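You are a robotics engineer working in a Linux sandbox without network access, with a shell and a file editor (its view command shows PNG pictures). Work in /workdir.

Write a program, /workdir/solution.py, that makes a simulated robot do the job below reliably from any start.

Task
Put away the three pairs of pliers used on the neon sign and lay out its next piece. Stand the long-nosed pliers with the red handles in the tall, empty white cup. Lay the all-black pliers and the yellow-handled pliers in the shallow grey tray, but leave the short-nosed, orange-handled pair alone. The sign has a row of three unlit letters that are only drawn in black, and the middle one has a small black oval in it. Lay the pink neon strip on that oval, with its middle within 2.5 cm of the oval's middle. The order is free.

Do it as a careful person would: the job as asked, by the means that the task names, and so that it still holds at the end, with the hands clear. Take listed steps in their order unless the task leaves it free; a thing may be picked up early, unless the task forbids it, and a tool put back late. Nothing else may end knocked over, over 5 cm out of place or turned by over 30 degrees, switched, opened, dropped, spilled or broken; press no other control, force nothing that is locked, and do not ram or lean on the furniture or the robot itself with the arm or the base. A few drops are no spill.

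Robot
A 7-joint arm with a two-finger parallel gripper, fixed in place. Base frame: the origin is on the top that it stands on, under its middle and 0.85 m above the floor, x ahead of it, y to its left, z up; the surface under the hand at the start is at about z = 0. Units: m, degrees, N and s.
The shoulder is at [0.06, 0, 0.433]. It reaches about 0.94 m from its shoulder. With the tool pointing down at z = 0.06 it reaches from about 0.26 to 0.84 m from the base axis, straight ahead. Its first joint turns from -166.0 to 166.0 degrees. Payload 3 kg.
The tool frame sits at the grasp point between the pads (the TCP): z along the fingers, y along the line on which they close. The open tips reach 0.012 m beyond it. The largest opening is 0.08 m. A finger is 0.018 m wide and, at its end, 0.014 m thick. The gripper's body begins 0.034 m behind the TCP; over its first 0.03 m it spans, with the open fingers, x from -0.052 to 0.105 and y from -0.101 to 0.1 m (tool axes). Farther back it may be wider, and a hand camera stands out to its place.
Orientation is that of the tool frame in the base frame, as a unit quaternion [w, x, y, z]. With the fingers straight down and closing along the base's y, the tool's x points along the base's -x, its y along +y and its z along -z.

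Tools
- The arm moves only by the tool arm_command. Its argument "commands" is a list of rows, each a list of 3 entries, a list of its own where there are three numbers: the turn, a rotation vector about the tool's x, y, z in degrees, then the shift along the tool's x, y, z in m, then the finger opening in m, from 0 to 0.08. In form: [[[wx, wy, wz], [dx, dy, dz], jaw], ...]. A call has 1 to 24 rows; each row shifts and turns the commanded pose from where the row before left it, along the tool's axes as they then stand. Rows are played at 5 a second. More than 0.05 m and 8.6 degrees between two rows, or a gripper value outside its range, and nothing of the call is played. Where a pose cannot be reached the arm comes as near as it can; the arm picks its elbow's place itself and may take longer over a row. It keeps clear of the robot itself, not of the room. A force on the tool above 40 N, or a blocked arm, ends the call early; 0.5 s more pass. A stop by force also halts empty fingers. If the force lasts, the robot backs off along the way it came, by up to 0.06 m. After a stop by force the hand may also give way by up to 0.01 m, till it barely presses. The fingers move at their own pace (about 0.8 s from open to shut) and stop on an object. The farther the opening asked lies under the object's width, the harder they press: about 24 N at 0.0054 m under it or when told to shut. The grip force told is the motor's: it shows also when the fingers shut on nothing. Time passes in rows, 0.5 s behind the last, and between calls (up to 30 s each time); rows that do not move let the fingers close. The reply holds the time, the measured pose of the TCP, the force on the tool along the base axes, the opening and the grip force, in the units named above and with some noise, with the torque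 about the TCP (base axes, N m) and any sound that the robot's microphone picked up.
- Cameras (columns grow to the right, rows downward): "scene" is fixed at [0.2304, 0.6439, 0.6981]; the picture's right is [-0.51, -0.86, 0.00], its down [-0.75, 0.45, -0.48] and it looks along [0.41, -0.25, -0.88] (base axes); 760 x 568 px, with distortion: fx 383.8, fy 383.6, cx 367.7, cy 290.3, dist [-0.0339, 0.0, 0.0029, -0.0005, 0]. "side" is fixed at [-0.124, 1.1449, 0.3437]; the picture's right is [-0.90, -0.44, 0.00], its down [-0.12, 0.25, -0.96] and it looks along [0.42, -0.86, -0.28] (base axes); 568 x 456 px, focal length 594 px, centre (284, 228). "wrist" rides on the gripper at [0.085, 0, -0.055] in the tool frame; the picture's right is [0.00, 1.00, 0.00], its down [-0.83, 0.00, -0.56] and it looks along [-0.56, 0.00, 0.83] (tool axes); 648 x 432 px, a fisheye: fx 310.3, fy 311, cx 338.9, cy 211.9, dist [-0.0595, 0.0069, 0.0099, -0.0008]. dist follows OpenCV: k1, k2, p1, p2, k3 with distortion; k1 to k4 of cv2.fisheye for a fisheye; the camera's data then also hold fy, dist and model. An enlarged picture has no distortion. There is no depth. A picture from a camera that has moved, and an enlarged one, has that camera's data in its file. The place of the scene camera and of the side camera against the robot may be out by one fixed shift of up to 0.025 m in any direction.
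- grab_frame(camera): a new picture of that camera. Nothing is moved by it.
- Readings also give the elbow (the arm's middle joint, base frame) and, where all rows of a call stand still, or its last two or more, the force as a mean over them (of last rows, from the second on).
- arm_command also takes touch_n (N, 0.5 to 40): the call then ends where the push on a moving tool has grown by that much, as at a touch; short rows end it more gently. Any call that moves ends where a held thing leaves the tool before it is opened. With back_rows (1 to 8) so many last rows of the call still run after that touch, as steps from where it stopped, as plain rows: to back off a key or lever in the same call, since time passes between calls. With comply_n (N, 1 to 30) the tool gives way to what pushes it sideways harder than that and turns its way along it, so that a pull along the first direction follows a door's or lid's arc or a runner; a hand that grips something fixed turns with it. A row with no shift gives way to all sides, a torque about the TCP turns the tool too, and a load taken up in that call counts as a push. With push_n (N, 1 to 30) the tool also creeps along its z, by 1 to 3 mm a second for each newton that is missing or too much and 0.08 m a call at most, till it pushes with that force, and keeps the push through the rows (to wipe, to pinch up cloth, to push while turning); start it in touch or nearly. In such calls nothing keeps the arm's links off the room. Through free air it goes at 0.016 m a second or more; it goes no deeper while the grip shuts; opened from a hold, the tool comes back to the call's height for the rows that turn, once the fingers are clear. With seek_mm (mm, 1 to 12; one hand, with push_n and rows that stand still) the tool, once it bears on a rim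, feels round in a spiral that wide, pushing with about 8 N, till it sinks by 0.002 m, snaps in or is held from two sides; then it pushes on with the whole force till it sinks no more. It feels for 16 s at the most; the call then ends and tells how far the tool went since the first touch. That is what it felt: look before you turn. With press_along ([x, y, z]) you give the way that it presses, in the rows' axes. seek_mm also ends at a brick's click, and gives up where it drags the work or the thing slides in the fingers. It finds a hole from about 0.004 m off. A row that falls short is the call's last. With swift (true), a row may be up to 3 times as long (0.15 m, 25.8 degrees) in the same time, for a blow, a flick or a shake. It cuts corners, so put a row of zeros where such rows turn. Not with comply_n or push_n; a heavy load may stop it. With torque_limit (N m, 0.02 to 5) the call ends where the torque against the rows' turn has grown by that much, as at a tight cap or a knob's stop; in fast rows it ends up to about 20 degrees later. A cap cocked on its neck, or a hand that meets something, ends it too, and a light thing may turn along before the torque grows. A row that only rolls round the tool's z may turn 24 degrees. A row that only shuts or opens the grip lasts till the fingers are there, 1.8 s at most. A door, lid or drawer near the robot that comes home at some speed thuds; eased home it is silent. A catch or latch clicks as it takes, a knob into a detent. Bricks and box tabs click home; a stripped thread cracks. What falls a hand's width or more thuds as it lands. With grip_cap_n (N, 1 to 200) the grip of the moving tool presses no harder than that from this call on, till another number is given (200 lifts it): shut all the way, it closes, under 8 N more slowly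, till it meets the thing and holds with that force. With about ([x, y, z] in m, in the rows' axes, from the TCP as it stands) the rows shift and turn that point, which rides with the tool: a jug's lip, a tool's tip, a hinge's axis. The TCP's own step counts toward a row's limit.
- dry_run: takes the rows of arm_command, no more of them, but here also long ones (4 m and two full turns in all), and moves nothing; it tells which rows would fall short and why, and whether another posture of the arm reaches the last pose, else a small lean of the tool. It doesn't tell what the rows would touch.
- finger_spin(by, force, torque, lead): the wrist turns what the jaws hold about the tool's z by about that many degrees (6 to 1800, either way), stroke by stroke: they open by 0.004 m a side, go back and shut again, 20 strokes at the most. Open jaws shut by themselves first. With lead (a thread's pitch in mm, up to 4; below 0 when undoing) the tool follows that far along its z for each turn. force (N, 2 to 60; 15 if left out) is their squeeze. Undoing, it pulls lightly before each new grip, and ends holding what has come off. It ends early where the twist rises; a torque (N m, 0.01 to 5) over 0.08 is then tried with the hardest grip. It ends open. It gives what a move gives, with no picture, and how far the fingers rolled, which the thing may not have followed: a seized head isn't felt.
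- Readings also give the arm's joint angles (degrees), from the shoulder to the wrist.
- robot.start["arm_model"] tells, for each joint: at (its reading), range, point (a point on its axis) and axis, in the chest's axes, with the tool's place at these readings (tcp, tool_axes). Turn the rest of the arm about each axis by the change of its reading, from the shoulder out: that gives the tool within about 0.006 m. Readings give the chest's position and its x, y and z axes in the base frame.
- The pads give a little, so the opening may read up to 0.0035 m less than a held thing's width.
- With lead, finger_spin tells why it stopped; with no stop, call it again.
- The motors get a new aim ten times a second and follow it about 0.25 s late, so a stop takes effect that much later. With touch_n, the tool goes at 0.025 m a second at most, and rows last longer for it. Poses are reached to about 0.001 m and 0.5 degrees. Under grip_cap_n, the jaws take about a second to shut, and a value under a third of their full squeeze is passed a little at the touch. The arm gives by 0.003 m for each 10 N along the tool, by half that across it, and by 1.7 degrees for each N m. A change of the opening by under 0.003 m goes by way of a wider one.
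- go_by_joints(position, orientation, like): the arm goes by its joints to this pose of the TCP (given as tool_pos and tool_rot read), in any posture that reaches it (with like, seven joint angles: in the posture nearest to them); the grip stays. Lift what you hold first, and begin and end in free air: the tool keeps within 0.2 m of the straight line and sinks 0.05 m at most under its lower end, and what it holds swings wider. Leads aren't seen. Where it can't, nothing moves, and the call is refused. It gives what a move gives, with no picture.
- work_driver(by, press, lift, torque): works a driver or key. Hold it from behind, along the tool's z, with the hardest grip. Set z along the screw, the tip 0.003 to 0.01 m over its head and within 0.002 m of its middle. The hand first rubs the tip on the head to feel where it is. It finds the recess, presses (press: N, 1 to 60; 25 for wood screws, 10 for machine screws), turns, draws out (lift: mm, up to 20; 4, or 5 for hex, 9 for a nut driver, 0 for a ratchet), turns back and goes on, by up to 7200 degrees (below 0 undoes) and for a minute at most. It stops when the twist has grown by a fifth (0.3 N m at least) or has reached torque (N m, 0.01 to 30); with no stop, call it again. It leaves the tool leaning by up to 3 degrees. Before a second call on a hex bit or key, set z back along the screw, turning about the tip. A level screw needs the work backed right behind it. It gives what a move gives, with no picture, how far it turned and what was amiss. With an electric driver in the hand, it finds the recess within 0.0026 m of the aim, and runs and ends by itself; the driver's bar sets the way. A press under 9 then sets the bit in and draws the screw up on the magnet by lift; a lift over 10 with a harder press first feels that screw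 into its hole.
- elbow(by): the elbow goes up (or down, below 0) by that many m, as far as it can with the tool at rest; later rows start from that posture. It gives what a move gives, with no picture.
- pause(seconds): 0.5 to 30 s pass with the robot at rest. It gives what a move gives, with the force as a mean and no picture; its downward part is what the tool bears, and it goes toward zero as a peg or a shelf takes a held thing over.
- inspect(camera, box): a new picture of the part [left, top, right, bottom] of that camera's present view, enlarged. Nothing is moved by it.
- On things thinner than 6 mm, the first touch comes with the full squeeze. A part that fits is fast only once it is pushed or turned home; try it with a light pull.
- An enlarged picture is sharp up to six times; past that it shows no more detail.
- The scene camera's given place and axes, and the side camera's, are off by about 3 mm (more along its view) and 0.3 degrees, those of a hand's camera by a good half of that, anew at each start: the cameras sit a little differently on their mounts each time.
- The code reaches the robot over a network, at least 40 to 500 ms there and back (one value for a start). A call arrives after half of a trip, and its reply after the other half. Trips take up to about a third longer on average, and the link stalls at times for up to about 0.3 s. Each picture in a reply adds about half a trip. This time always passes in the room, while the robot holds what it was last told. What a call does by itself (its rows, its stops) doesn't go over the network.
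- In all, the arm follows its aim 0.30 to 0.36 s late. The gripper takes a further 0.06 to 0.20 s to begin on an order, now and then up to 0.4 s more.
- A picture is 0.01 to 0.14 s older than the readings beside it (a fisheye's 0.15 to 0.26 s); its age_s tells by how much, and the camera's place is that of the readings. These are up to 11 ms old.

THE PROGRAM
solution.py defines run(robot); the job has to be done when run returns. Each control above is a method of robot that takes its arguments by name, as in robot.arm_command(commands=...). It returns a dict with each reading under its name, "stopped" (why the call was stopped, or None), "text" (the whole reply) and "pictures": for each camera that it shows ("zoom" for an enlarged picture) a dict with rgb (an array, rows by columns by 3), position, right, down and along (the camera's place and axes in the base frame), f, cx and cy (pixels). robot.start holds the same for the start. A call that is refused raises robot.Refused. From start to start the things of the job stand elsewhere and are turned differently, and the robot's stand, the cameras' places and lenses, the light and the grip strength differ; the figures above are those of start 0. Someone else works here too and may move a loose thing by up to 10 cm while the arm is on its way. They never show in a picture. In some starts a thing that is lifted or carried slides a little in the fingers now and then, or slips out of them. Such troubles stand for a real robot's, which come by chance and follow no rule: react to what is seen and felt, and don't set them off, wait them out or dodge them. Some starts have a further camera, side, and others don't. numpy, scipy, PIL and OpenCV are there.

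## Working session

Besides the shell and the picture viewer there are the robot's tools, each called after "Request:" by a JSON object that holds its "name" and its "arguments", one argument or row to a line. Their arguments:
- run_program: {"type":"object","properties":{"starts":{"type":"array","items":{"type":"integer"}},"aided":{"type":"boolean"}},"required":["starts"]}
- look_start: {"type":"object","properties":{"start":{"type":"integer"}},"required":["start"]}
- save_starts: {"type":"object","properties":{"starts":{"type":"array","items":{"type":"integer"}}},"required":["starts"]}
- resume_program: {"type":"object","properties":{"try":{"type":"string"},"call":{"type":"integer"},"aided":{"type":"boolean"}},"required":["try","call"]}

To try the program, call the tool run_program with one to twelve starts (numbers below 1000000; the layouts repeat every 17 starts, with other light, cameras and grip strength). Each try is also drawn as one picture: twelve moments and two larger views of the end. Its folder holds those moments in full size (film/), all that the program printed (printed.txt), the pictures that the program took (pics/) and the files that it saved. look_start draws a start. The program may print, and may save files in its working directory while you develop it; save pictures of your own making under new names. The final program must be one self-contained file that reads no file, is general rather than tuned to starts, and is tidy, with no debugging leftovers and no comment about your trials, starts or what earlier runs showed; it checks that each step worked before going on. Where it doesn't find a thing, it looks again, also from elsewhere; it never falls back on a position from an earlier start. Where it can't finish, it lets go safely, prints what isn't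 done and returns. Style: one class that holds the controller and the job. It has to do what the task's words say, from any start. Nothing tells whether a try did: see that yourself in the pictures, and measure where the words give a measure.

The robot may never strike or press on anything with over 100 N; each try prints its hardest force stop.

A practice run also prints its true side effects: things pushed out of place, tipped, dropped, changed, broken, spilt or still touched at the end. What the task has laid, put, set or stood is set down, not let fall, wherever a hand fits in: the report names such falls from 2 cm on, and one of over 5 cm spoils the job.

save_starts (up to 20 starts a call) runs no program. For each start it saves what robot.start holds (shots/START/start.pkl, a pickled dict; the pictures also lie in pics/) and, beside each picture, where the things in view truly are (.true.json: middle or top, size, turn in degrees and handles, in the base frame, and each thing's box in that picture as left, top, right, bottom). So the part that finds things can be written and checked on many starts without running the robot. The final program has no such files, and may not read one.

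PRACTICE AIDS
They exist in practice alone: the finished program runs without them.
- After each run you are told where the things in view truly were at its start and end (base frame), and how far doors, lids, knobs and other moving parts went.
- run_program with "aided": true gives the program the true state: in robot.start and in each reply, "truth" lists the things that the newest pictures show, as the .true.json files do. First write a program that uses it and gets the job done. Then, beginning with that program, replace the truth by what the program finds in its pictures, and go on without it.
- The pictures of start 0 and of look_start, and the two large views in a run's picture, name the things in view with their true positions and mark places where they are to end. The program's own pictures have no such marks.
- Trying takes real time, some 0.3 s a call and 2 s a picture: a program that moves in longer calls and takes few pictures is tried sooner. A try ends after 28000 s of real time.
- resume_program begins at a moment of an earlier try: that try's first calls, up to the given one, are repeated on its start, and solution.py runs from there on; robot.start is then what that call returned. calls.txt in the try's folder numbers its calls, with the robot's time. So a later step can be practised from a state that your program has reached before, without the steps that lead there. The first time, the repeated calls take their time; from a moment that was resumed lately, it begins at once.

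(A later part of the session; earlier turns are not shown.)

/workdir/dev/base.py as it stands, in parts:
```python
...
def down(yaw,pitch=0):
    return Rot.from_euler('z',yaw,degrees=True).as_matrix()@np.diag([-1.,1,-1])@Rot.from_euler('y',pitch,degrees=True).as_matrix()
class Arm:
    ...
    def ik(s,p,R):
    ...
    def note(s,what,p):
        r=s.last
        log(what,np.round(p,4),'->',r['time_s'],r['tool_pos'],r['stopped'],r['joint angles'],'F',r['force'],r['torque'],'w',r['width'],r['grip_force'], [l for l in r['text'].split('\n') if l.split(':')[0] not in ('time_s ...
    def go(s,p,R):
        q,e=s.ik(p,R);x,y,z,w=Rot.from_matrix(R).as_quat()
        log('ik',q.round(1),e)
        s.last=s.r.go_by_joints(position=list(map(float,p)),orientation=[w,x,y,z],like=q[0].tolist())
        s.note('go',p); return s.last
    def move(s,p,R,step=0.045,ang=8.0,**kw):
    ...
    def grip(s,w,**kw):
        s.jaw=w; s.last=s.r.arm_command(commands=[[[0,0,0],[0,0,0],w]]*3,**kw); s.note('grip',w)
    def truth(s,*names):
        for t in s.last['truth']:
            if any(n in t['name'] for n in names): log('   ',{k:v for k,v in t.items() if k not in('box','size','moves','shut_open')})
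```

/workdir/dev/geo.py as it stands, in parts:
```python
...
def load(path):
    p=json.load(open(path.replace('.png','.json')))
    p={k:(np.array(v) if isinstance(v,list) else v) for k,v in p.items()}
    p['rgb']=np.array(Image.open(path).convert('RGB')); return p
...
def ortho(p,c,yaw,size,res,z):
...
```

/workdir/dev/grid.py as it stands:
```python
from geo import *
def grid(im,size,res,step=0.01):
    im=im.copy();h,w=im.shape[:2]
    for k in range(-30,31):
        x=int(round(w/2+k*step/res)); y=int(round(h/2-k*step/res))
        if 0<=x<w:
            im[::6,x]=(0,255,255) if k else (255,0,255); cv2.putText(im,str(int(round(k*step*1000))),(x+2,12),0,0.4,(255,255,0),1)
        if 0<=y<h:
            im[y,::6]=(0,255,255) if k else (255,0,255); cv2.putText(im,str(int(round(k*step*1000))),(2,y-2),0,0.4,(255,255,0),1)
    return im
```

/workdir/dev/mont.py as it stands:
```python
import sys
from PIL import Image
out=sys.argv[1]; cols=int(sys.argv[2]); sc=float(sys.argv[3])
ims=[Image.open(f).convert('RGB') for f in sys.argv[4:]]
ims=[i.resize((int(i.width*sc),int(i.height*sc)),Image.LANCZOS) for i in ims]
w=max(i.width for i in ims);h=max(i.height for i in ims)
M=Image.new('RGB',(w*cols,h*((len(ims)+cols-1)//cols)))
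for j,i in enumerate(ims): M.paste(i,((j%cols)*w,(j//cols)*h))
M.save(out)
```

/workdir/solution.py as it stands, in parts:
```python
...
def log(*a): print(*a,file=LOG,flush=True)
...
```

```bash
cd /workdir; d=$(ls -d runs/* | tail -1); cat $d/log.txt; python3 dev/mont.py dev/a.png 4 0.75 $d/pics/*zoom.png
```

```text
ik [[ 13.5  24.   -0.  140.3 -42.2  34.6 -25.5]] [1.85895492e-16]
go [0.4707 0.0671 0.12  ] -> 1.9 [0.4704, 0.0671, 0.1201] None [13.4, 23.9, 0.2, 140.3, -42.7, 34.9, -25.2] F [-0.2, 0.5, -0.1] [-0.03, 0.02, -0.02] w 0.0801 0.0 []
grip 0.064 -> 3.4 [0.4704, 0.0672, 0.1201] None [13.4, 23.9, 0.2, 140.3, -42.6, 34.9, -25.2] F [-1.1, 0.1, -0.8] [0.0, 0.01, 0.01] w 0.0641 0.1 ['mean force: [-0.14, -0.17, 0.02]']
move [0.4707 0.0671 0.035 ] -> 4.5 [0.471, 0.067, 0.0341] None [15.9, 39.1, -3.6, 133.2, -49.0, 27.3, -17.4] F [0.3, 0.8, -0.1] [-0.01, -0.01, 0.03] w 0.0641 0.0 []
move [0.4707 0.0671 0.01  ] -> 6.1 [0.4717, 0.0679, 0.0274] stopped in row 5: the force on the tool changed by as much as was asked; the commanded pose now lies on the row's line, as far along as the tool got [16.4, 40.3, -4.0, 132.6, -49.6, 26.5, -16.4] F [-1.1, -1.7, 3.3] [-0.03, -0.1, -0.06] w 0.064 0.1 ["stopped in row 5: the force on the tool changed by as much as was asked; the commanded pose now lies on the row's line, as far along as the tool got"]
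move [0.4717 0.0679 0.0294] -> 7.0 [0.4709, 0.0683, 0.0283] None [15.8, 40.1, -3.5, 132.7, -49.0, 26.8, -17.3] F [-0.9, 0.2, 0.2] [-0.03, 0.0, -0.03] w 0.0642 0.0 []
grip 0.0 -> 8.7 [0.4709, 0.0683, 0.0283] None [16.0, 40.1, -3.6, 132.7, -49.3, 26.8, -17.4] F [-0.8, 0.3, -0.3] [0.02, -0.02, -0.08] w 0.0396 24.0 ['mean force: [0.01, 0.07, 0.06]']
pause 0 -> 10.3 [0.471, 0.0683, 0.0283] None [16.0, 40.1, -3.6, 132.7, -49.3, 26.8, -17.4] F [-0.3, 0.4, 1.0] [0.03, -0.01, 0.0] w 0.0396 23.5 ['mean force: [0.15, 0.33, 0.18]']
    {'name': 'long nose pliers', 'centre': [0.45, 0.005, 0.009], 'yaw': -104.0, 'tilt': 0, 'foot_top_z': [0.004, 0.014]}
    {'name': 'moving handle of the long nose pliers', 'centre': [0.47, 0.021, 0.009], 'axis': [0.0, 0.0, -1.0], 'pivot': [0.453, -0.017, 0.009], 'now': -0.0}
move [0.4707 0.0671 0.06  ] -> 11.5 [0.4705, 0.0672, 0.0382] stopped in row 3: the held thing left the tool; the commanded pose is now the measured one [15.5, 38.3, -3.1, 133.7, -48.5, 27.8, -18.1] F [0.9, -0.2, 0.1] [0.0, 0.0, -0.04] w 0.0001 18.5 ['stopped in row 3: the held thing left the tool; the commanded pose is now the measured one']
pause 0 -> 13.1 [0.4706, 0.0675, 0.0383] None [15.6, 38.3, -3.1, 133.7, -48.5, 27.7, -18.1] F [-0.6, -0.3, 0.0] [-0.01, -0.02, 0.02] w 0.0001 18.9 ['mean force: [0.08, -0.12, -0.2]']
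    {'name': 'long nose pliers', 'centre': [0.45, 0.004, 0.009], 'yaw': -104.0, 'tilt': 0, 'foot_top_z': [0.004, 0.014]}
    {'name': 'moving handle of the long nose pliers', 'centre': [0.47, 0.021, 0.009], 'axis': [0.0, 0.0, -1.0], 'pivot': [0.453, -0.018, 0.009], 'now': -0.0}
move [0.4707 0.0671 0.33  ] -> 15.4 [0.4706, 0.0664, 0.3286] None [11.3, -7.2, 5.7, 142.4, -24.2, 59.6, -46.1] F [-0.5, 0.4, 0.0] [0.02, -0.01, -0.02] w 0.0001 19.2 []
    {'name': 'long nose pliers', 'centre': [0.45, 0.004, 0.009], 'yaw': -104.0, 'tilt': 0, 'foot_top_z': [0.004, 0.014]}
    {'name': 'moving handle of the long nose pliers', 'centre': [0.47, 0.021, 0.009], 'axis': [0.0, 0.0, -1.0], 'pivot': [0.453, -0.018, 0.009], 'now': -0.0}
ik [[ 30.3   2.3  -1.  164.9  11.3 -30.1  -3. ]] [0.08006162]
go [0.5  0.2  0.34] -> 20.0 [0.4996, 0.1998, 0.3396] None [-48.2, -75.4, 89.8, 155.1, 136.2, 44.1, -71.0] F [0.9, -0.7, 0.1] [-0.03, -0.03, 0.02] w 0.0001 18.7 []
    {'name': 'long nose pliers', 'centre': [0.45, 0.004, 0.009], 'yaw': -104.0, 'tilt': 0, 'foot_top_z': [0.004, 0.014]}
    {'name': 'moving handle of the long nose pliers', 'centre': [0.47, 0.021, 0.009], 'axis': [0.0, 0.0, -1.0], 'pivot': [0.453, -0.018, 0.009], 'now': -0.0}
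pause 0 -> 21.6 [0.4996, 0.2001, 0.34] None [-48.2, -75.4, 89.7, 155.0, 136.1, 44.1, -71.0] F [-0.1, -0.4, -0.2] [-0.02, 0.0, 0.02] w 0.0001 18.6 ['mean force: [0.2, 0.11, 0.09]']
    {'name': 'long nose pliers', 'centre': [0.45, 0.004, 0.009], 'yaw': -104.0, 'tilt': 0, 'foot_top_z': [0.004, 0.014]}
    {'name': 'moving handle of the long nose pliers', 'centre': [0.47, 0.021, 0.009], 'axis': [0.0, 0.0, -1.0], 'pivot': [0.453, -0.018, 0.009], 'now': -0.0}
```

View /workdir/dev/a.png

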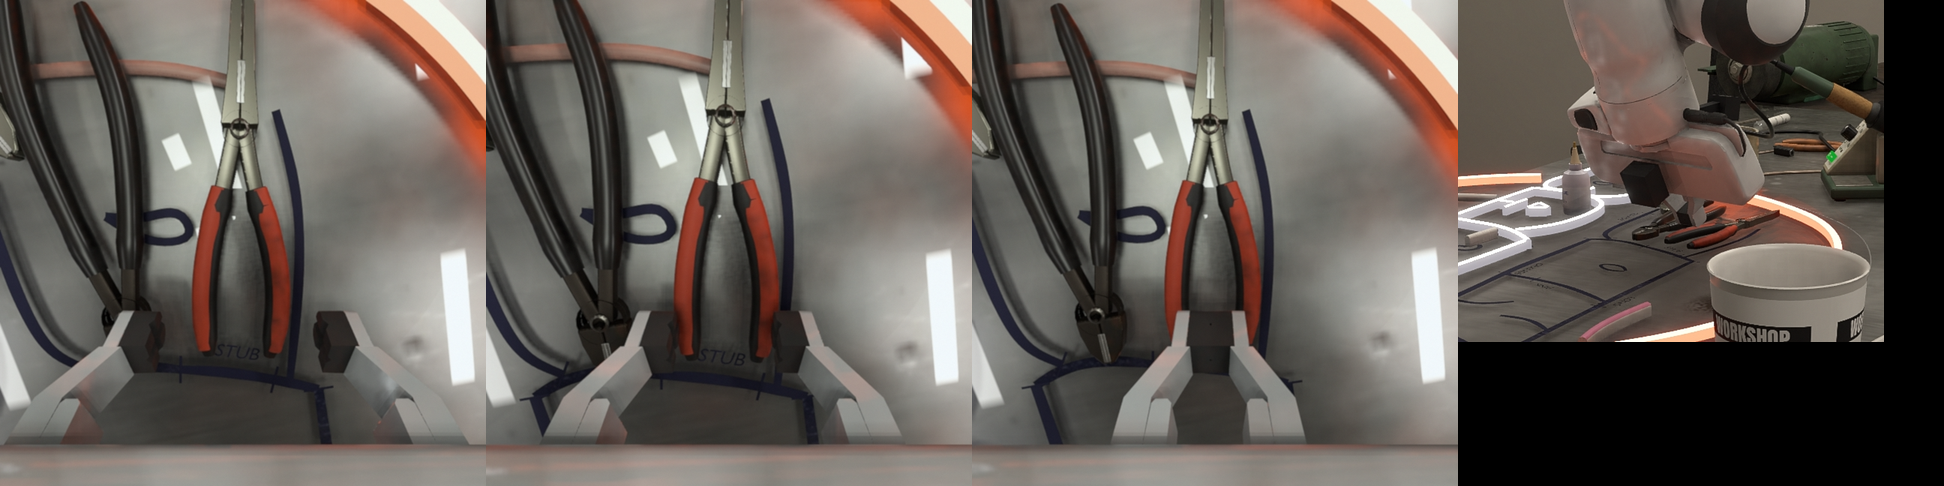

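```bash
cd /workdir/dev; cat > ikmap.py <<'E'
import os; os.chdir('/tmp')
import sys; sys.path.insert(0,'/workdir/dev')
from base import *
class Rb: start=pickle.load(open('/workdir/shots/0/start.pkl','rb'))
a=Arm(Rb)
np.set_printoptions(linewidth=200,suppress=True)
for r in (0.42,0.55,0.75):
  for z in (0.15,0.33):
    print('r',r,'z',z)
    ys=np.arange(-120,211,30)
    q,e=a.ik(np.tile([0.06+r,0,z],(len(ys),1)),np.array([down(y,-57) for y in ys]))
    for y,qq,ee in zip(ys,q,e):
        if ee<1e-3: print('  ',y,qq.round(0),'margin',np.minimum(qq-np.degrees(a.lim[:,0]),np.degrees(a.lim[:,1])-qq).min().round())
E
python3 ikmap.py
```

```text
r 0.42 z 0.15
   -90 [ 89.  61. -60. 140.   5.  37. 116.] margin 3.0
   60 [ -16.   22.    0.  146.   96.   55. -166.] margin 28.0
   90 [ -18.   28.    0.  135.   63.   64. -162.] margin 39.0
   120 [ -15.   34.    0.  122.   38.   75. -163.] margin 46.0
   150 [  -8.   39.    0.  111.   18.   85. -169.] margin 40.0
   180 [   0.   41.    0.  106.    0.   89. -180.] margin 29.0
   210 [   8.   39.   -0.  111.  -18.   85. -191.] margin 18.0
r 0.42 z 0.33
   30 [  -4.  -18.    0.  162.  116.   32. -140.] margin 12.0
   60 [ -17.  -11.    0.  155.   79.   56. -137.] margin 19.0
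   90 [ -20.    1.    0.  141.   54.   76. -143.] margin 33.0
   120 [ -17.   11.    0.  125.   35.   92. -152.] margin 49.0
   150 [  -9.   19.    0.  112.   18.  103. -164.] margin 45.0
   180 [   0.   22.    0.  107.    0.  108. -180.] margin 29.0
   210 [   9.   19.   -0.  112.  -18.  103. -196.] margin 13.0
r 0.55 z 0.15
   60 [ -12.   33.    0.  125.   93.   53. -154.] margin 49.0
   90 [ -15.   40.    0.  111.   61.   68. -150.] margin 59.0
   120 [ -13.   49.    0.   93.   38.   86. -153.] margin 50.0
   150 [  -8.   58.    0.   73.   19.  102. -163.] margin 41.0
   180 [   0.   63.    0.   64.    0.  110. -180.] margin 29.0
   210 [   8.   58.   -0.   73.  -19.  102. -197.] margin 12.0
r 0.55 z 0.33
   30 [  -3.    3.    0.  139.  115.   30. -137.] margin 35.0
   60 [ -12.    8.    0.  133.   80.   54. -132.] margin 41.0
   90 [ -16.   18.    0.  117.   56.   77. -136.] margin 57.0
   120 [ -14.   31.    0.   96.   38.   98. -144.] margin 65.0
   150 [  -8.   42.    0.   75.   20.  116. -158.] margin 51.0
   180 [   0.   48.    0.   65.    0.  125. -180.] margin 29.0
   210 [   8.   42.   -0.   75.  -20.  116. -202.] margin 7.0
r 0.75 z 0.15
   -30 [ 45.  77. -44.  91.  62. -12.   9.] margin 21.0
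   30 [-45.  77.  44.  91. -62. -12.  -9.] margin 21.0
   60 [  -8.   56.    0.   82.   81.   52. -129.] margin 43.0
   90 [ -12.   73.    0.   50.   56.   81. -124.] margin 26.0
r 0.75 z 0.33
   -60 [  9.  37.  -0.  90. -72.  55. 115.] margin 4.0
   -30 [  1.  31.  -0. 100. -97.  26. 116.] margin 3.0
   0 [ -0.  35.   0. 112.   0. -24.   0.] margin 9.0
   30 [  -1.   31.    0.  100.   97.   26. -116.] margin 59.0
   60 [  -9.   37.    0.   90.   72.   55. -115.] margin 62.0
   90 [ -13.   54.    0.   60.   55.   87. -117.] margin 45.0
```

```bash
cd /workdir; cat dev/base.py > solution.py; cat >> solution.py <<'E'
CAM=np.array([0.085,0,-0.055])
def u(a): return np.array([np.cos(np.radians(a)),np.sin(np.radians(a)),0])
Z=np.array([0,0,1.])
def run(robot):
    a=Arm(robot)
    T={t['name']:t for t in robot.start['truth']}
    def pause(n): a.last=robot.pause(seconds=1); a.note('pause',0); a.truth(n)
    def pick(g,R,w,n):
        g=g.copy();g[2]=0
        a.go(g+0.12*Z,R); a.grip(w)
        a.move(g+0.033*Z,R)
        a.move(g+0.01*Z,R,step=0.004,touch_n=4)
        p=np.array(a.last['tool_pos']); a.move(p+0.002*Z,R)
        a.grip(0.0); pause(n)
        robot.inspect(camera='wrist',box=[139,12,539,412])
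        a.move(g+0.11*Z,R,step=0.015); pause(n)
        robot.inspect(camera='wrist',box=[139,12,539,412])
    def place(g,R,w,n):
        g=g.copy();g[2]=0
        a.go(g+0.11*Z,R); pause(n)
        a.move(g+0.035*Z,R,step=0.02)
        a.move(g+0.005*Z,R,step=0.004,touch_n=3); a.truth(n)
        a.grip(w); a.move(g+0.12*Z,R);a.truth(n)
        robot.inspect(camera='wrist',box=[139,12,539,412])
    tray=np.array(T['tray for cut strokes']['top'])
    piv=np.array(T['moving handle of the black side pliers']['pivot']); yaw=92-8.5
    pick(piv-0.035*u(yaw),down(yaw),0.036,'black side')
    place(tray+[0.03,-0.04,0],down(0),0.036,'black side')
    piv=np.array(T['moving handle of the yellow and black pliers']['pivot']); yaw=120-9
    pick(piv-0.035*u(yaw),down(yaw),0.06,'yellow')
    place(tray+[-0.03,0.04,0],down(0),0.06,'yellow')
    c=np.array(T['pink neon piece']['centre'])
    pick(c+[0.003,0,0],down(90),0.03,'pink')
    place(np.array([0.503,0.16,0]),down(90),0.03,'pink')
    piv=np.array(T['moving handle of the long nose pliers']['pivot']); yaw=T['long nose pliers']['yaw']-4+6
    cup=np.array(T['white pen cup']['top']);cup[2]=0
    th=25
    g=piv-0.085*u(yaw);g[2]=0
    pick(g,down(yaw+180,th),0.064,'long nose')
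    robot.inspect(camera='side',box=[160,100,340,260])
    a.move(g+0.25*Z,down(yaw+180,th))
    a.go(np.array([0.5,0.2,0.34]),down(20+80,th-85)); pause('long nose')
    az=np.degrees(np.arctan2(cup[1],cup[0]-0.06))
    R=down(az+80,th-85)
    a.go(cup+0.33*Z,R); pause('long nose')
    robot.inspect(camera='wrist',box=[139,0,539,250])
    robot.grab_frame(camera='side')
    a.move(cup+0.18*Z,R,step=0.015)
    a.move(cup+0.14*Z,R,step=0.004,touch_n=3); a.truth('long nose','cup')
    robot.inspect(camera='side',box=[200,130,420,350])
    a.grip(0.056); a.truth('long nose','cup')
    robot.inspect(camera='side',box=[200,130,420,350])
    a.move(np.array(a.last['tool_pos'])-0.06*R[:,2]+0.02*Z,R,step=0.01); pause('long nose'); a.truth('cup')
    robot.inspect(camera='side',box=[200,130,420,350])
E
```

```text
(no output)
```

Request:
{"name": "run_program", "arguments": {
  "starts": [0],
  "aided": true
}}

```text
start 0: the program ran to its end; ended at 120 s after 81 calls; force stops 0; side effects: none; picture: runs/005_start0/film.png
truly, at the start (base frame, m): long nose pliers middle [0.45, 0.006, 0.009], turned -104.0 degrees; white pen cup top [0.163, 0.507, 0.004], turned 41.0 degrees; black side pliers middle [0.528, -0.007, 0.009], turned 87.0 degrees; tray for cut strokes top [0.412, 0.65, 0.003], turned 90.0 degrees; yellow and black pliers middle [0.578, -0.079, 0.009], turned 113.0 degrees; pink neon piece middle [0.397, 0.328, 0.01], turned 90.0 degrees; upper letter outline top [0.485, 0.193, 0.004], turned 90.0 degrees; glue bottle middle [0.65, 0.0, 0.044], turned 110.0 degrees; moving handle of the long nose pliers middle [0.471, 0.022, 0.009], turned to 0.0 degrees (shut 0.0, open 32.0); longer bendable neon piece middle [0.666, 0.132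, 0.01], turned 84.0 degrees; moving handle of the black side pliers middle [0.51, -0.006, 0.009], turned to 0.0 degrees (shut 0.0, open 32.0); segment middle [0.667, 0.145, 0.01], turned to 0.0 degrees (shut -60.0, open 60.0); neon sign middle [0.622, 0.176, 0.008], turned 90.0 degrees; segment middle [0.668, 0.155, 0.01], turned to 0.0 degrees (shut -60.0, open 60.0); segment middle [0.669, 0.165, 0.01], turned to 0.0 degrees (shut -60.0, open 60.0); moving handle of the yellow and black pliers middle [0.563, -0.092, 0.009], turned to -0.0 degrees (shut 0.0, open 32.0)
truly, at the end (base frame, m): long nose pliers middle [0.449, 0.003, 0.009], turned -99.0 degrees; white pen cup top [0.162, 0.506, 0.004], turned 42.0 degrees; black side pliers middle [0.528, -0.007, 0.009], turned 86.0 degrees; tray for cut strokes top [0.413, 0.649, 0.003], turned 90.0 degrees; yellow and black pliers middle [0.578, -0.079, 0.009], turned 113.0 degrees; pink neon piece middle [0.502, 0.161, 0.01], turned 95.0 degrees; upper letter outline top [0.485, 0.193, 0.004], turned 90.0 degrees; length of soft neon flex middle [0.186, 0.24, 0.005]; marker pen middle [0.23, 0.8, 0.009], turned 170.0 degrees
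truly, parts that move: moving handle of the long nose pliers turns from 0 (shut) to 32 (open) degrees: 0 at the start, 0 to 0 on the way, -0 at the end; moving handle of the black side pliers turns from 0 (shut) to 32 (open) degrees: 0 at the start, 0 to 0.4 on the way, 0.4 at the end; segment turns from -60 (shut) to 60 (open) degrees: 0 at the start, 0 to 0 on the way, 0 at the end; segment turns from -60 (shut) to 60 (open) degrees: 0 at the start, 0 to 0 on the way, 0 at the end; segment turns from -60 (shut) to 60 (open) degrees: 0 at the start, 0 to 0 on the way, 0 at the end; moving handle of the yellow and black pliers turns from 0 (shut) to 32 (open) degrees: -0 at the start, -0 to -0 on the way, -0 at the end; segment turns from -60 (shut) to 60 (open) degrees: -0 at the start, -0 to -0 on the way, -0 at the end; segment turns from -60 (shut) to 60 (open) degrees: -0 at the start, -0 to -0 on the way, -0 at the end
```

```bash
cd /workdir; d=$(ls -d runs/* | tail -1); grep -v '^ik' $d/log.txt | sed -E "s/\['stopped.*//; s/; the commanded pose.*got//; s/'foot_top_z'/z/; s/None \[[^]]*\]//; s/ +/ /g" | cut -c1-190; python3 dev/mont.py dev/a.png 6 0.55 $d/pics/*zoom.png
```

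```text
go [0.52 0.0202 0.12 ] -> 3.1 [0.5205, 0.0201, 0.1197] F [-0.2, 0.5, -0.1] [-0.03, 0.02, -0.02] w 0.0801 0.0 []
grip 0.036 -> 5.0 [0.5204, 0.0202, 0.1197] F [0.2, -0.4, -0.3] [-0.02, -0.02, 0.0] w 0.0362 0.0 ['mean force: [-0.25, 0.03, -0.19]']
move [0.52 0.0202 0.033 ] -> 6.1 [0.5197, 0.02, 0.0329] F [-0.7, 0.8, 1.2] [-0.02, 0.03, -0.02] w 0.0362 0.0 []
move [0.52 0.0202 0.01 ] -> 7.5 [0.5208, 0.0207, 0.0265] stopped in row 4: the force on the tool changed by as much as was asked"]
move [0.5208 0.0207 0.0285] -> 8.3 [0.5198, 0.0206, 0.0278] F [-0.7, 0.4, 0.2] [0.0, 0.0, 0.02] w 0.0362 0.1 []
grip 0.0 -> 10.1 [0.5197, 0.0206, 0.0278] F [0.6, 0.2, 0.1] [-0.03, 0.01, 0.01] w 0.0 17.7 ['mean force: [0.13, -0.16, 0.12]']
pause 0 -> 11.6 [0.5197, 0.0206, 0.0278] F [-0.9, 0.5, -0.1] [-0.01, -0.04, 0.0] w 0.0 17.3 ['mean force: [-0.08, 0.0, 0.07]']
 {'name': 'black side pliers', 'centre': [0.528, -0.007, 0.009], 'yaw': 87.0, 'tilt': 0, z: [0.004, 0.014]}
 {'name': 'moving handle of the black side pliers', 'centre': [0.51, -0.006, 0.009], 'axis': [0.0, 0.0, -1.0], 'pivot': [0.524, 0.055, 0.009], 'now': -0.0}
move [0.52 0.0202 0.11 ] -> 13.6 [0.5205, 0.0192, 0.1102] F [1.1, 0.4, -0.1] [0.03, 0.04, -0.01] w 0.0 17.8 []
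pause 0 -> 15.2 [0.5208, 0.0193, 0.1102] F [-0.2, 0.0, 0.4] [0.01, 0.0, -0.02] w 0.0 18.1 ['mean force: [-0.21, 0.04, -0.04]']
 {'name': 'black side pliers', 'centre': [0.528, -0.007, 0.009], 'yaw': 87.0, 'tilt': 0, z: [0.004, 0.014]}
 {'name': 'moving handle of the black side pliers', 'centre': [0.51, -0.006, 0.009], 'axis': [0.0, 0.0, -1.0], 'pivot': [0.524, 0.055, 0.009], 'now': -0.0}
go [0.442 0.61 0.11 ] -> 19.4 [0.4418, 0.6096, 0.1099] F [-0.3, 0.0, 0.3] [-0.02, -0.03, -0.01] w 0.0 17.4 []
pause 0 -> 21.0 [0.442, 0.6097, 0.1102] F [-0.6, 0.4, 0.7] [0.03, 0.01, 0.02] w 0.0 17.3 ['mean force: [0.1, 0.22, -0.07]']
 {'name': 'black side pliers', 'centre': [0.528, -0.007, 0.009], 'yaw': 87.0, 'tilt': 0, z: [0.004, 0.014]}
move [0.442 0.61 0.035] -> 22.5 [0.4421, 0.6105, 0.0335] F [-0.2, 0.1, -0.2] [-0.01, 0.02, -0.04] w 0.0 17.1 []
move [0.442 0.61 0.005] -> 24.5 [0.4429, 0.6107, 0.0164] stopped in row 7: the force on the tool changed by as much as was asked"]
 {'name': 'black side pliers', 'centre': [0.528, -0.007, 0.009], 'yaw': 87.0, 'tilt': 0, z: [0.004, 0.014]}
grip 0.036 -> 26.2 [0.4428, 0.6107, 0.0164] F [-0.4, 0.1, -0.1] [0.0, -0.02, 0.0] w 0.0362 0.0 ['mean force: [-0.03, 0.49, 0.45]']
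move [0.442 0.61 0.12 ] -> 27.5 [0.4414, 0.611, 0.121] F [0.7, -0.5, 0.0] [-0.04, 0.01, -0.02] w 0.0362 0.0 []
 {'name': 'black side pliers', 'centre': [0.528, -0.007, 0.009], 'yaw': 87.0, 'tilt': 0, z: [0.004, 0.014]}
go [ 0.5725 -0.0837 0.12 ] -> 32.7 [0.5727, -0.0839, 0.1196] F [0.5, 0.3, 0.6] [0.01, -0.02, 0.03] w 0.0362 0.1 []
grip 0.06 -> 34.4 [0.5727, -0.0839, 0.1196] F [-0.2, -0.7, -0.1] [0.0, -0.01, 0.02] w 0.0603 0.1 ['mean force: [0.21, 0.04, -0.04]']
move [ 0.5725 -0.0837 0.033 ] -> 35.6 [0.5713, -0.0817, 0.0331] F [-0.2, 1.0, 0.1] [-0.03, -0.01, 0.01] w 0.0603 0.0 []
move [ 0.5725 -0.0837 0.01 ] -> 37.0 [0.5725, -0.0824, 0.0262] stopped in row 4: the force on the tool changed by as much as was asked"]
move [ 0.5725 -0.0824 0.0282] -> 37.9 [0.5731, -0.0828, 0.0283] F [-0.1, -0.3, -0.3] [0.0, 0.04, -0.01] w 0.0603 0.0 []
grip 0.0 -> 39.8 [0.5731, -0.083, 0.0283] F [-0.9, 0.4, 0.2] [0.0, 0.02, 0.02] w 0.0 18.4 ['mean force: [0.15, -0.01, 0.06]']
pause 0 -> 41.4 [0.5731, -0.083, 0.0283] F [0.3, -0.6, -0.3] [0.01, 0.02, -0.02] w 0.0 19.1 ['mean force: [-0.05, 0.0, -0.02]']
 {'name': 'yellow and black pliers', 'centre': [0.578, -0.079, 0.009], 'yaw': 113.0, 'tilt': 0, z: [0.004, 0.014]}
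 {'name': 'moving handle of the yellow and black pliers', 'centre': [0.563, -0.092, 0.009], 'axis': [0.0, 0.0, -1.0], 'pivot': [0.56, -0.051, 0.009], 'now': -0.0}
move [ 0.5725 -0.0837 0.11 ] -> 43.3 [0.5732, -0.0833, 0.1107] F [-0.4, 0.7, 0.4] [-0.04, 0.0, 0.01] w 0.0 18.6 []
pause 0 -> 44.9 [0.5733, -0.0831, 0.1106] F [-0.1, 0.5, 0.7] [-0.01, 0.02, -0.03] w 0.0 18.3 ['mean force: [-0.08, 0.1, 0.15]']
 {'name': 'yellow and black pliers', 'centre': [0.578, -0.079, 0.009], 'yaw': 113.0, 'tilt': 0, z: [0.004, 0.014]}
 {'name': 'moving handle of the yellow and black pliers', 'centre': [0.563, -0.092, 0.009], 'axis': [0.0, 0.0, -1.0], 'pivot': [0.56, -0.051, 0.009], 'now': -0.0}
go [0.382 0.69 0.11 ] -> 50.2 [0.3817, 0.69, 0.11] F [-0.5, -0.3, -0.7] [0.01, 0.02, -0.03] w 0.0 19.0 []
pause 0 -> 51.8 [0.382, 0.69, 0.1099] F [-0.6, -0.2, 0.9] [0.01, -0.01, -0.03] w 0.0 19.2 ['mean force: [-0.09, 0.13, -0.03]']
 {'name': 'yellow and black pliers', 'centre': [0.578, -0.079, 0.009], 'yaw': 113.0, 'tilt': 0, z: [0.004, 0.014]}
move [0.382 0.69 0.035] -> 53.3 [0.3823, 0.6891, 0.0349] F [-0.4, -0.4, 0.6] [-0.01, -0.07, 0.0] w 0.0 19.2 []
move [0.382 0.69 0.005] -> 55.4 [0.3823, 0.6914, 0.0162] stopped in row 8: the force on the tool changed by as much as was asked"]
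 {'name': 'yellow and black pliers', 'centre': [0.578, -0.079, 0.009], 'yaw': 113.0, 'tilt': 0, z: [0.004, 0.014]}
grip 0.06 -> 57.3 [0.382, 0.6908, 0.0164] F [0.8, -0.2, 0.1] [0.03, 0.03, 0.0] w 0.0601 0.2 ['mean force: [-0.03, 0.2, 0.28]']
move [0.382 0.69 0.12 ] -> 58.6 [0.3822, 0.6908, 0.1201] F [-0.9, 0.3, 0.4] [-0.01, 0.02, 0.01] w 0.0601 0.1 []
 {'name': 'yellow and black pliers', 'centre': [0.578, -0.079, 0.009], 'yaw': 113.0, 'tilt': 0, z: [0.004, 0.014]}
go [0.4 0.328 0.12 ] -> 62.1 [0.3996, 0.3283, 0.1204] F [0.6, -0.2, 0.3] [0.03, 0.03, -0.02] w 0.0601 0.0 []
grip 0.03 -> 63.9 [0.3996, 0.3284, 0.1204] F [-0.4, 0.9, 0.1] [0.02, 0.0, -0.01] w 0.0297 0.0 ['mean force: [0.13, 0.01, -0.24]']
move [0.4 0.328 0.033] -> 64.9 [0.4023, 0.3283, 0.0327] F [-0.5, 0.3, 0.1] [0.0, 0.01, -0.02] w 0.0297 0.1 []
move [0.4 0.328 0.01 ] -> 66.9 [0.3992, 0.3271, 0.0162] stopped in row 6: the force on the tool changed by as much as was asked"]
move [0.3992 0.3271 0.0182] -> 67.8 [0.3994, 0.327, 0.0185] F [-0.7, -0.5, -0.4] [0.01, -0.04, -0.02] w 0.0299 0.1 []
grip 0.0 -> 69.5 [0.3992, 0.327, 0.0192] F [-0.2, 0.6, 1.6] [0.02, 0.02, 0.04] w 0.0073 24.2 ['mean force: [-0.36, 0.08, 0.5]']
pause 0 -> 71.1 [0.3992, 0.327, 0.0192] F [-0.1, 0.0, 0.9] [0.04, 0.0, 0.0] w 0.0073 24.4 ['mean force: [-0.34, -0.18, 0.77]']
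 {'name': 'pink neon piece', 'centre': [0.397, 0.327, 0.01], 'yaw': 95.0, 'tilt': 0, z: [0.004, 0.016]}
move [0.4 0.328 0.11 ] -> 73.3 [0.3977, 0.3292, 0.1093] F [-0.6, -0.3, -0.1] [0.02, -0.03, 0.04] w 0.0073 23.4 []
pause 0 -> 74.8 [0.3977, 0.3294, 0.1089] F [1.0, 0.4, 0.4] [0.02, -0.03, -0.02] w 0.0073 23.8 ['mean force: [0.01, 0.0, 0.17]']
 {'name': 'pink neon piece', 'centre': [0.396, 0.33, 0.099], 'yaw': 95.0, 'tilt': 0, z: [0.093, 0.105]}
go [0.503 0.16 0.11 ] -> 76.7 [0.5029, 0.1596, 0.1098] F [0.0, 0.0, 0.3] [0.0, 0.02, -0.02] w 0.0073 24.1 []
pause 0 -> 78.3 [0.5029, 0.1597, 0.1097] F [-0.1, -0.8, -0.3] [0.02, 0.01, 0.01] w 0.0073 24.2 ['mean force: [0.01, 0.0, -0.17]']
 {'name': 'pink neon piece', 'centre': [0.501, 0.16, 0.1], 'yaw': 95.0, 'tilt': 0, z: [0.094, 0.106]}
move [0.503 0.16 0.035] -> 79.8 [0.5041, 0.1592, 0.0355] F [0.1, 0.4, -1.0] [0.02, 0.0, 0.05] w 0.0073 24.6 []
move [0.503 0.16 0.005] -> 81.6 [0.5033, 0.1603, 0.0195] stopped in row 6: the force on the tool changed by as much as was asked"]
 {'name': 'pink neon piece', 'centre': [0.502, 0.161, 0.01], 'yaw': 95.0, 'tilt': 0, z: [0.004, 0.016]}
grip 0.03 -> 83.1 [0.5032, 0.1603, 0.0194] F [-0.5, -0.1, -0.1] [-0.01, 0.01, -0.01] w 0.0304 0.1 ['mean force: [0.07, -0.01, 0.02]']
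move [0.503 0.16 0.12 ] -> 84.4 [0.5011, 0.1603, 0.1191] F [0.1, 0.0, 0.0] [-0.01, 0.02, 0.0] w 0.0304 0.0 []
 {'name': 'pink neon piece', 'centre': [0.502, 0.161, 0.01], 'yaw': 95.0, 'tilt': 0, z: [0.004, 0.016]}
go [0.4707 0.0671 0.12 ] -> 86.4 [0.4707, 0.0671, 0.12] F [0.1, 0.4, 0.4] [-0.02, 0.04, -0.01] w 0.0304 0.1 []
grip 0.064 -> 88.1 [0.4707, 0.0672, 0.1199] F [0.1, -0.6, 0.2] [0.02, 0.01, 0.02] w 0.0642 0.1 ['mean force: [0.13, 0.23, 0.08]']
move [0.4707 0.0671 0.033 ] -> 89.3 [0.47, 0.0662, 0.0323] F [-0.8, -0.2, -0.7] [-0.06, -0.01, -0.03] w 0.0642 0.0 []
move [0.4707 0.0671 0.01 ] -> 90.7 [0.4711, 0.0671, 0.0275] stopped in row 4: the force on the tool changed by as much as was asked"]
move [0.4711 0.0671 0.0295] -> 91.6 [0.4711, 0.0668, 0.0281] F [1.0, -0.2, 0.2] [-0.02, -0.01, 0.01] w 0.0644 0.0 []
grip 0.0 -> 93.3 [0.4713, 0.0668, 0.0281] F [0.5, -0.1, -0.6] [0.02, -0.01, 0.01] w 0.0399 23.8 ['mean force: [-0.02, 0.18, 0.09]']
pause 0 -> 94.9 [0.4713, 0.0668, 0.0281] F [-0.4, 0.8, 0.0] [0.02, -0.01, -0.01] w 0.0399 23.8 ['mean force: [0.14, 0.33, -0.1]']
 {'name': 'long nose pliers', 'centre': [0.451, 0.004, 0.009], 'yaw': -104.0, 'tilt': 0, z: [0.004, 0.014]}
 {'name': 'moving handle of the long nose pliers', 'centre': [0.471, 0.021, 0.009], 'axis': [0.0, 0.0, -1.0], 'pivot': [0.453, -0.018, 0.009], 'now': -0.0}
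move [0.4707 0.0671 0.11 ] -> 96.1 [0.4706, 0.0671, 0.0449] stopped in row 3: the held thing left the tool; the commanded pose is now the measured one [15.5, 37.2, -3.0, 134.2, -47.6, 28.4, 
pause 0 -> 97.7 [0.4711, 0.0673, 0.0439] F [-0.2, -0.5, -0.8] [-0.01, -0.02, -0.03] w 0.0001 19.1 ['mean force: [0.03, 0.13, 0.23]']
 {'name': 'long nose pliers', 'centre': [0.449, 0.003, 0.009], 'yaw': -99.0, 'tilt': 0, z: [0.004, 0.014]}
 {'name': 'moving handle of the long nose pliers', 'centre': [0.468, 0.021, 0.009], 'axis': [0.0, 0.0, -1.0], 'pivot': [0.454, -0.019, 0.009], 'now': -0.0}
move [0.4707 0.0671 0.25 ] -> 99.6 [0.4689, 0.0677, 0.2498] F [-0.8, -0.1, 0.8] [0.02, 0.02, 0.0] w 0.0001 18.5 []
go [0.5 0.2 0.34] -> 102.9 [0.5, 0.1998, 0.3401] F [-0.9, 0.2, 0.1] [0.01, -0.03, 0.0] w 0.0001 18.8 []
pause 0 -> 104.4 [0.4999, 0.2, 0.34] F [0.5, 0.0, -0.1] [-0.01, 0.0, 0.0] w 0.0001 19.1 ['mean force: [0.12, -0.16, -0.1]']
 {'name': 'long nose pliers', 'centre': [0.449, 0.003, 0.009], 'yaw': -99.0, 'tilt': 0, z: [0.004, 0.014]}
 {'name': 'moving handle of the long nose pliers', 'centre': [0.468, 0.021, 0.009], 'axis': [0.0, 0.0, -1.0], 'pivot': [0.454, -0.019, 0.009], 'now': -0.0}
go [0.163 0.507 0.33 ] -> 107.1 [0.1625, 0.5072, 0.3302] F [0.3, -0.2, 0.7] [0.0, 0.03, -0.05] w 0.0001 18.1 []
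pause 0 -> 108.6 [0.1629, 0.5071, 0.3302] F [-0.1, -0.4, -0.4] [-0.01, 0.03, 0.03] w 0.0001 18.6 ['mean force: [-0.07, 0.07, 0.05]']
 {'name': 'long nose pliers', 'centre': [0.449, 0.003, 0.009], 'yaw': -99.0, 'tilt': 0, z: [0.004, 0.014]}
move [0.163 0.507 0.18 ] -> 111.7 [0.1639, 0.5072, 0.179] F [0.8, 0.4, -0.2] [0.02, 0.01, 0.01] w 0.0001 18.7 []
move [0.163 0.507 0.14 ] -> 114.4 [0.1627, 0.5055, 0.1414] F [-0.7, 0.5, -0.9] [-0.02, 0.02, 0.02] w 0.0001 19.3 []
 {'name': 'long nose pliers', 'centre': [0.449, 0.003, 0.009], 'yaw': -99.0, 'tilt': 0, z: [0.004, 0.014]}
 {'name': 'white pen cup', 'top': [0.163, 0.507, 0.004], 'yaw': 41.0}
grip 0.056 -> 116.4 [0.1627, 0.5056, 0.1413] F [-0.2, 0.4, 0.2] [-0.01, 0.02, -0.02] w 0.0563 0.0 ['mean force: [0.25, 0.16, 0.01]']
 {'name': 'long nose pliers', 'centre': [0.449, 0.003, 0.009], 'yaw': -99.0, 'tilt': 0, z: [0.004, 0.014]}
 {'name': 'white pen cup', 'top': [0.163, 0.507, 0.004], 'yaw': 41.0}
move [0.2111 0.4866 0.1913] -> 118.8 [0.2116, 0.4869, 0.1914] F [0.1, 0.2, 0.0] [0.01, -0.01, 0.03] w 0.0563 0.0 []
pause 0 -> 120.4 [0.2115, 0.4869, 0.1912] F [0.0, 0.6, -0.4] [0.0, -0.02, 0.03] w 0.0563 0.1 ['mean force: [0.16, 0.26, -0.11]']
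 {'name': 'long nose pliers', 'centre': [0.449, 0.003, 0.009], 'yaw': -99.0, 'tilt': 0, z: [0.004, 0.014]}
 {'name': 'white pen cup', 'top': [0.162, 0.506, 0.004], 'yaw': 42.0}
```

View /workdir/dev/a.png

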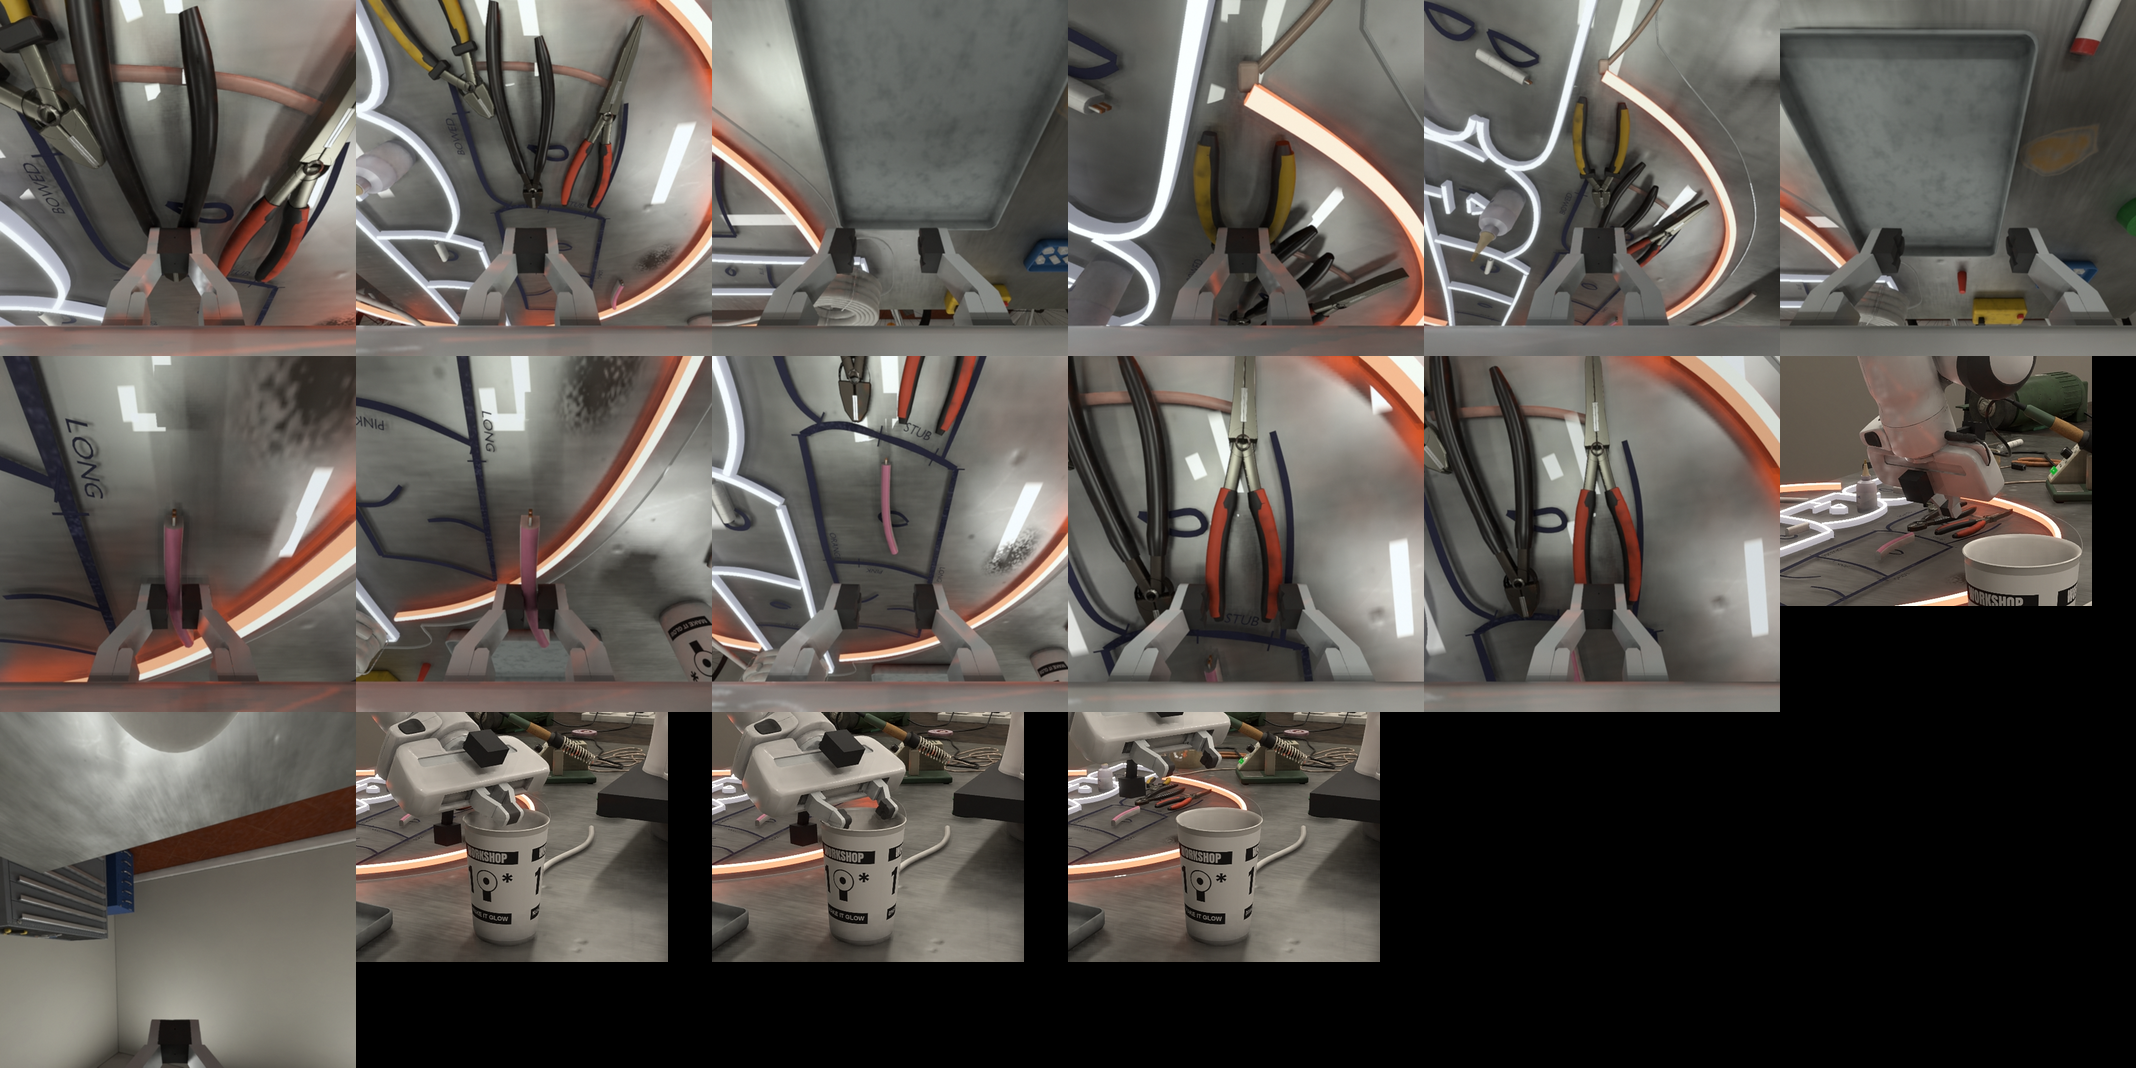

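```bash
cd /workdir/dev; python3 - <<'E'
from grid import *
p=load('../runs/003_start0/pics/007_zoom.png')
c=np.array([0.52,-0.005]);size=(0.26,0.2);res=0.00025;yaw=90
im=ortho(p,c,yaw,size,res,0.010)
im=(255*(im/255.)**0.7).astype(np.uint8)
def px(P): return np.array([(P[1]-c[1])/res+im.shape[1]/2,(P[0]-c[0])/res+im.shape[0]/2])
def feet(g,yw,jaw,col):
    a=np.radians(yw);u=np.array([np.cos(a),np.sin(a)]);v=np.array([-u[1],u[0]])
    for s in (-1,1):
        q=[np.array(g)+u*x+v*s*y for x,y in [(-.009,jaw/2),(.009,jaw/2),(.009,jaw/2+.014),(-.009,jaw/2+.014)]]
        cv2.polylines(im,[np.array([px(k) for k in q]).round().astype(np.int32)],True,col,1)
feet((0.5208,0.0207),83.5,0.036,(0,255,0))
feet((0.5725,-0.0824),111,0.06,(0,0,255))
feet((0.4711+0.001,0.0671-0.003),-102,0.064,(255,0,255))
Image.fromarray(im).save('a.png')
E
grep -n "stopped in row" ../runs/005_start0/log.txt | sed -E 's/.*F (\[[^]]*\]) (\[[^]]*\]).*/F \1 T \2/' | head -5
```

```text
F [-0.4, -0.5, 0.5] T [-0.02, 0.01, -0.01]
F [-0.4, 1.6, 0.0] T [0.01, -0.03, -0.03]
F [0.6, -0.1, -0.1] T [0.0, 0.02, -0.01]
F [1.1, 1.4, 2.0] T [0.04, 0.01, 0.0]
F [0.3, 0.2, 0.6] T [0.01, 0.02, 0.01]
```

View /workdir/dev/a.png

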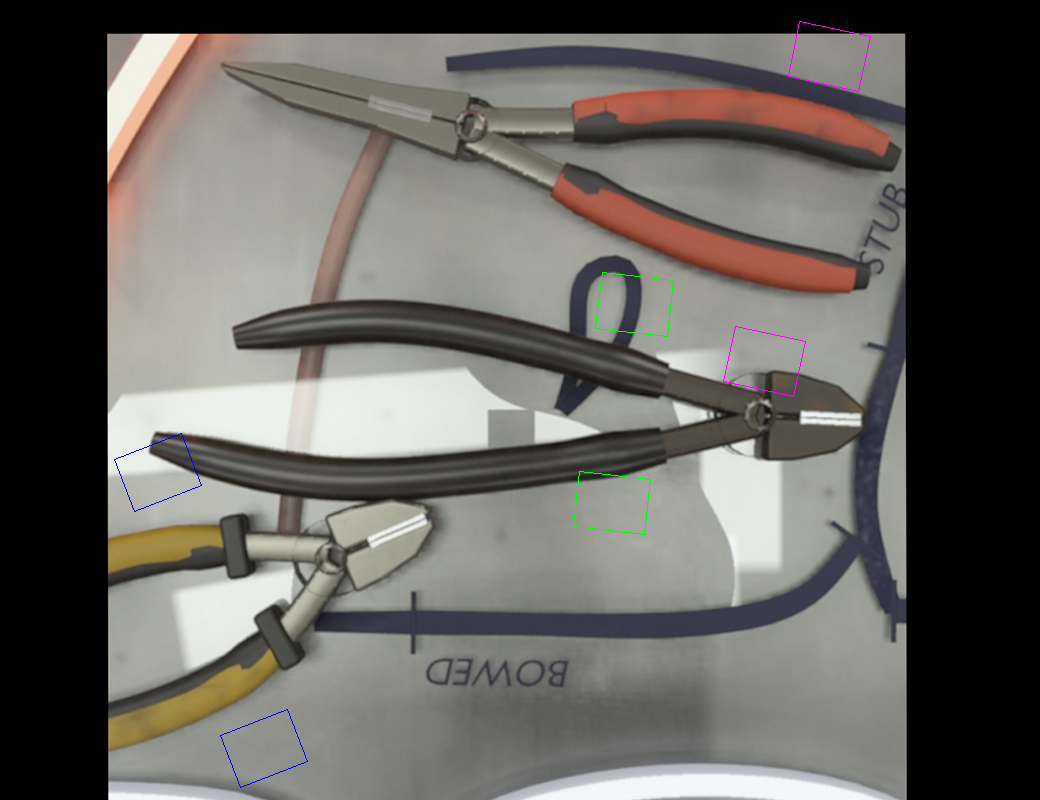

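```bash
cd /workdir
python3 - <<'E'
s=open('solution.py').read()
s=s.replace("pick(piv-0.035*u(yaw),down(yaw),0.036,'black side')","pick(np.array([0.5195,0.005,0]),down(yaw),0.047,'black side')")
s=s.replace("place(tray+[0.03,-0.04,0],down(0),0.036","place(tray+[0.0,-0.04,0],down(0),0.047")
s=s.replace("a.move(p+0.002*Z,R)","a.move(p+0.001*Z,R)")
open('solution.py','w').write(s)
E
cat > dev/show.sh <<'E'
d=$(ls -d /workdir/runs/* | tail -1)
grep -v '^ik' $d/log.txt | sed -E "s/\['stopped.*//; s/; the commanded pose.*(got|one)//; s/the force on the tool changed by as much as was asked/TOUCH/; s/'foot_top_z'/z/; s/(None|TOUCH) \[[^]]*\]/\1/; s/^(\w+) \[[^]]*\]/\1/; s/'//g; s/ +/ /g; s/F \[[^]]*\] \[[^]]*\]//; s/None//; s/name: //" | cut -c1-170
E
```

```text
(no output)
```

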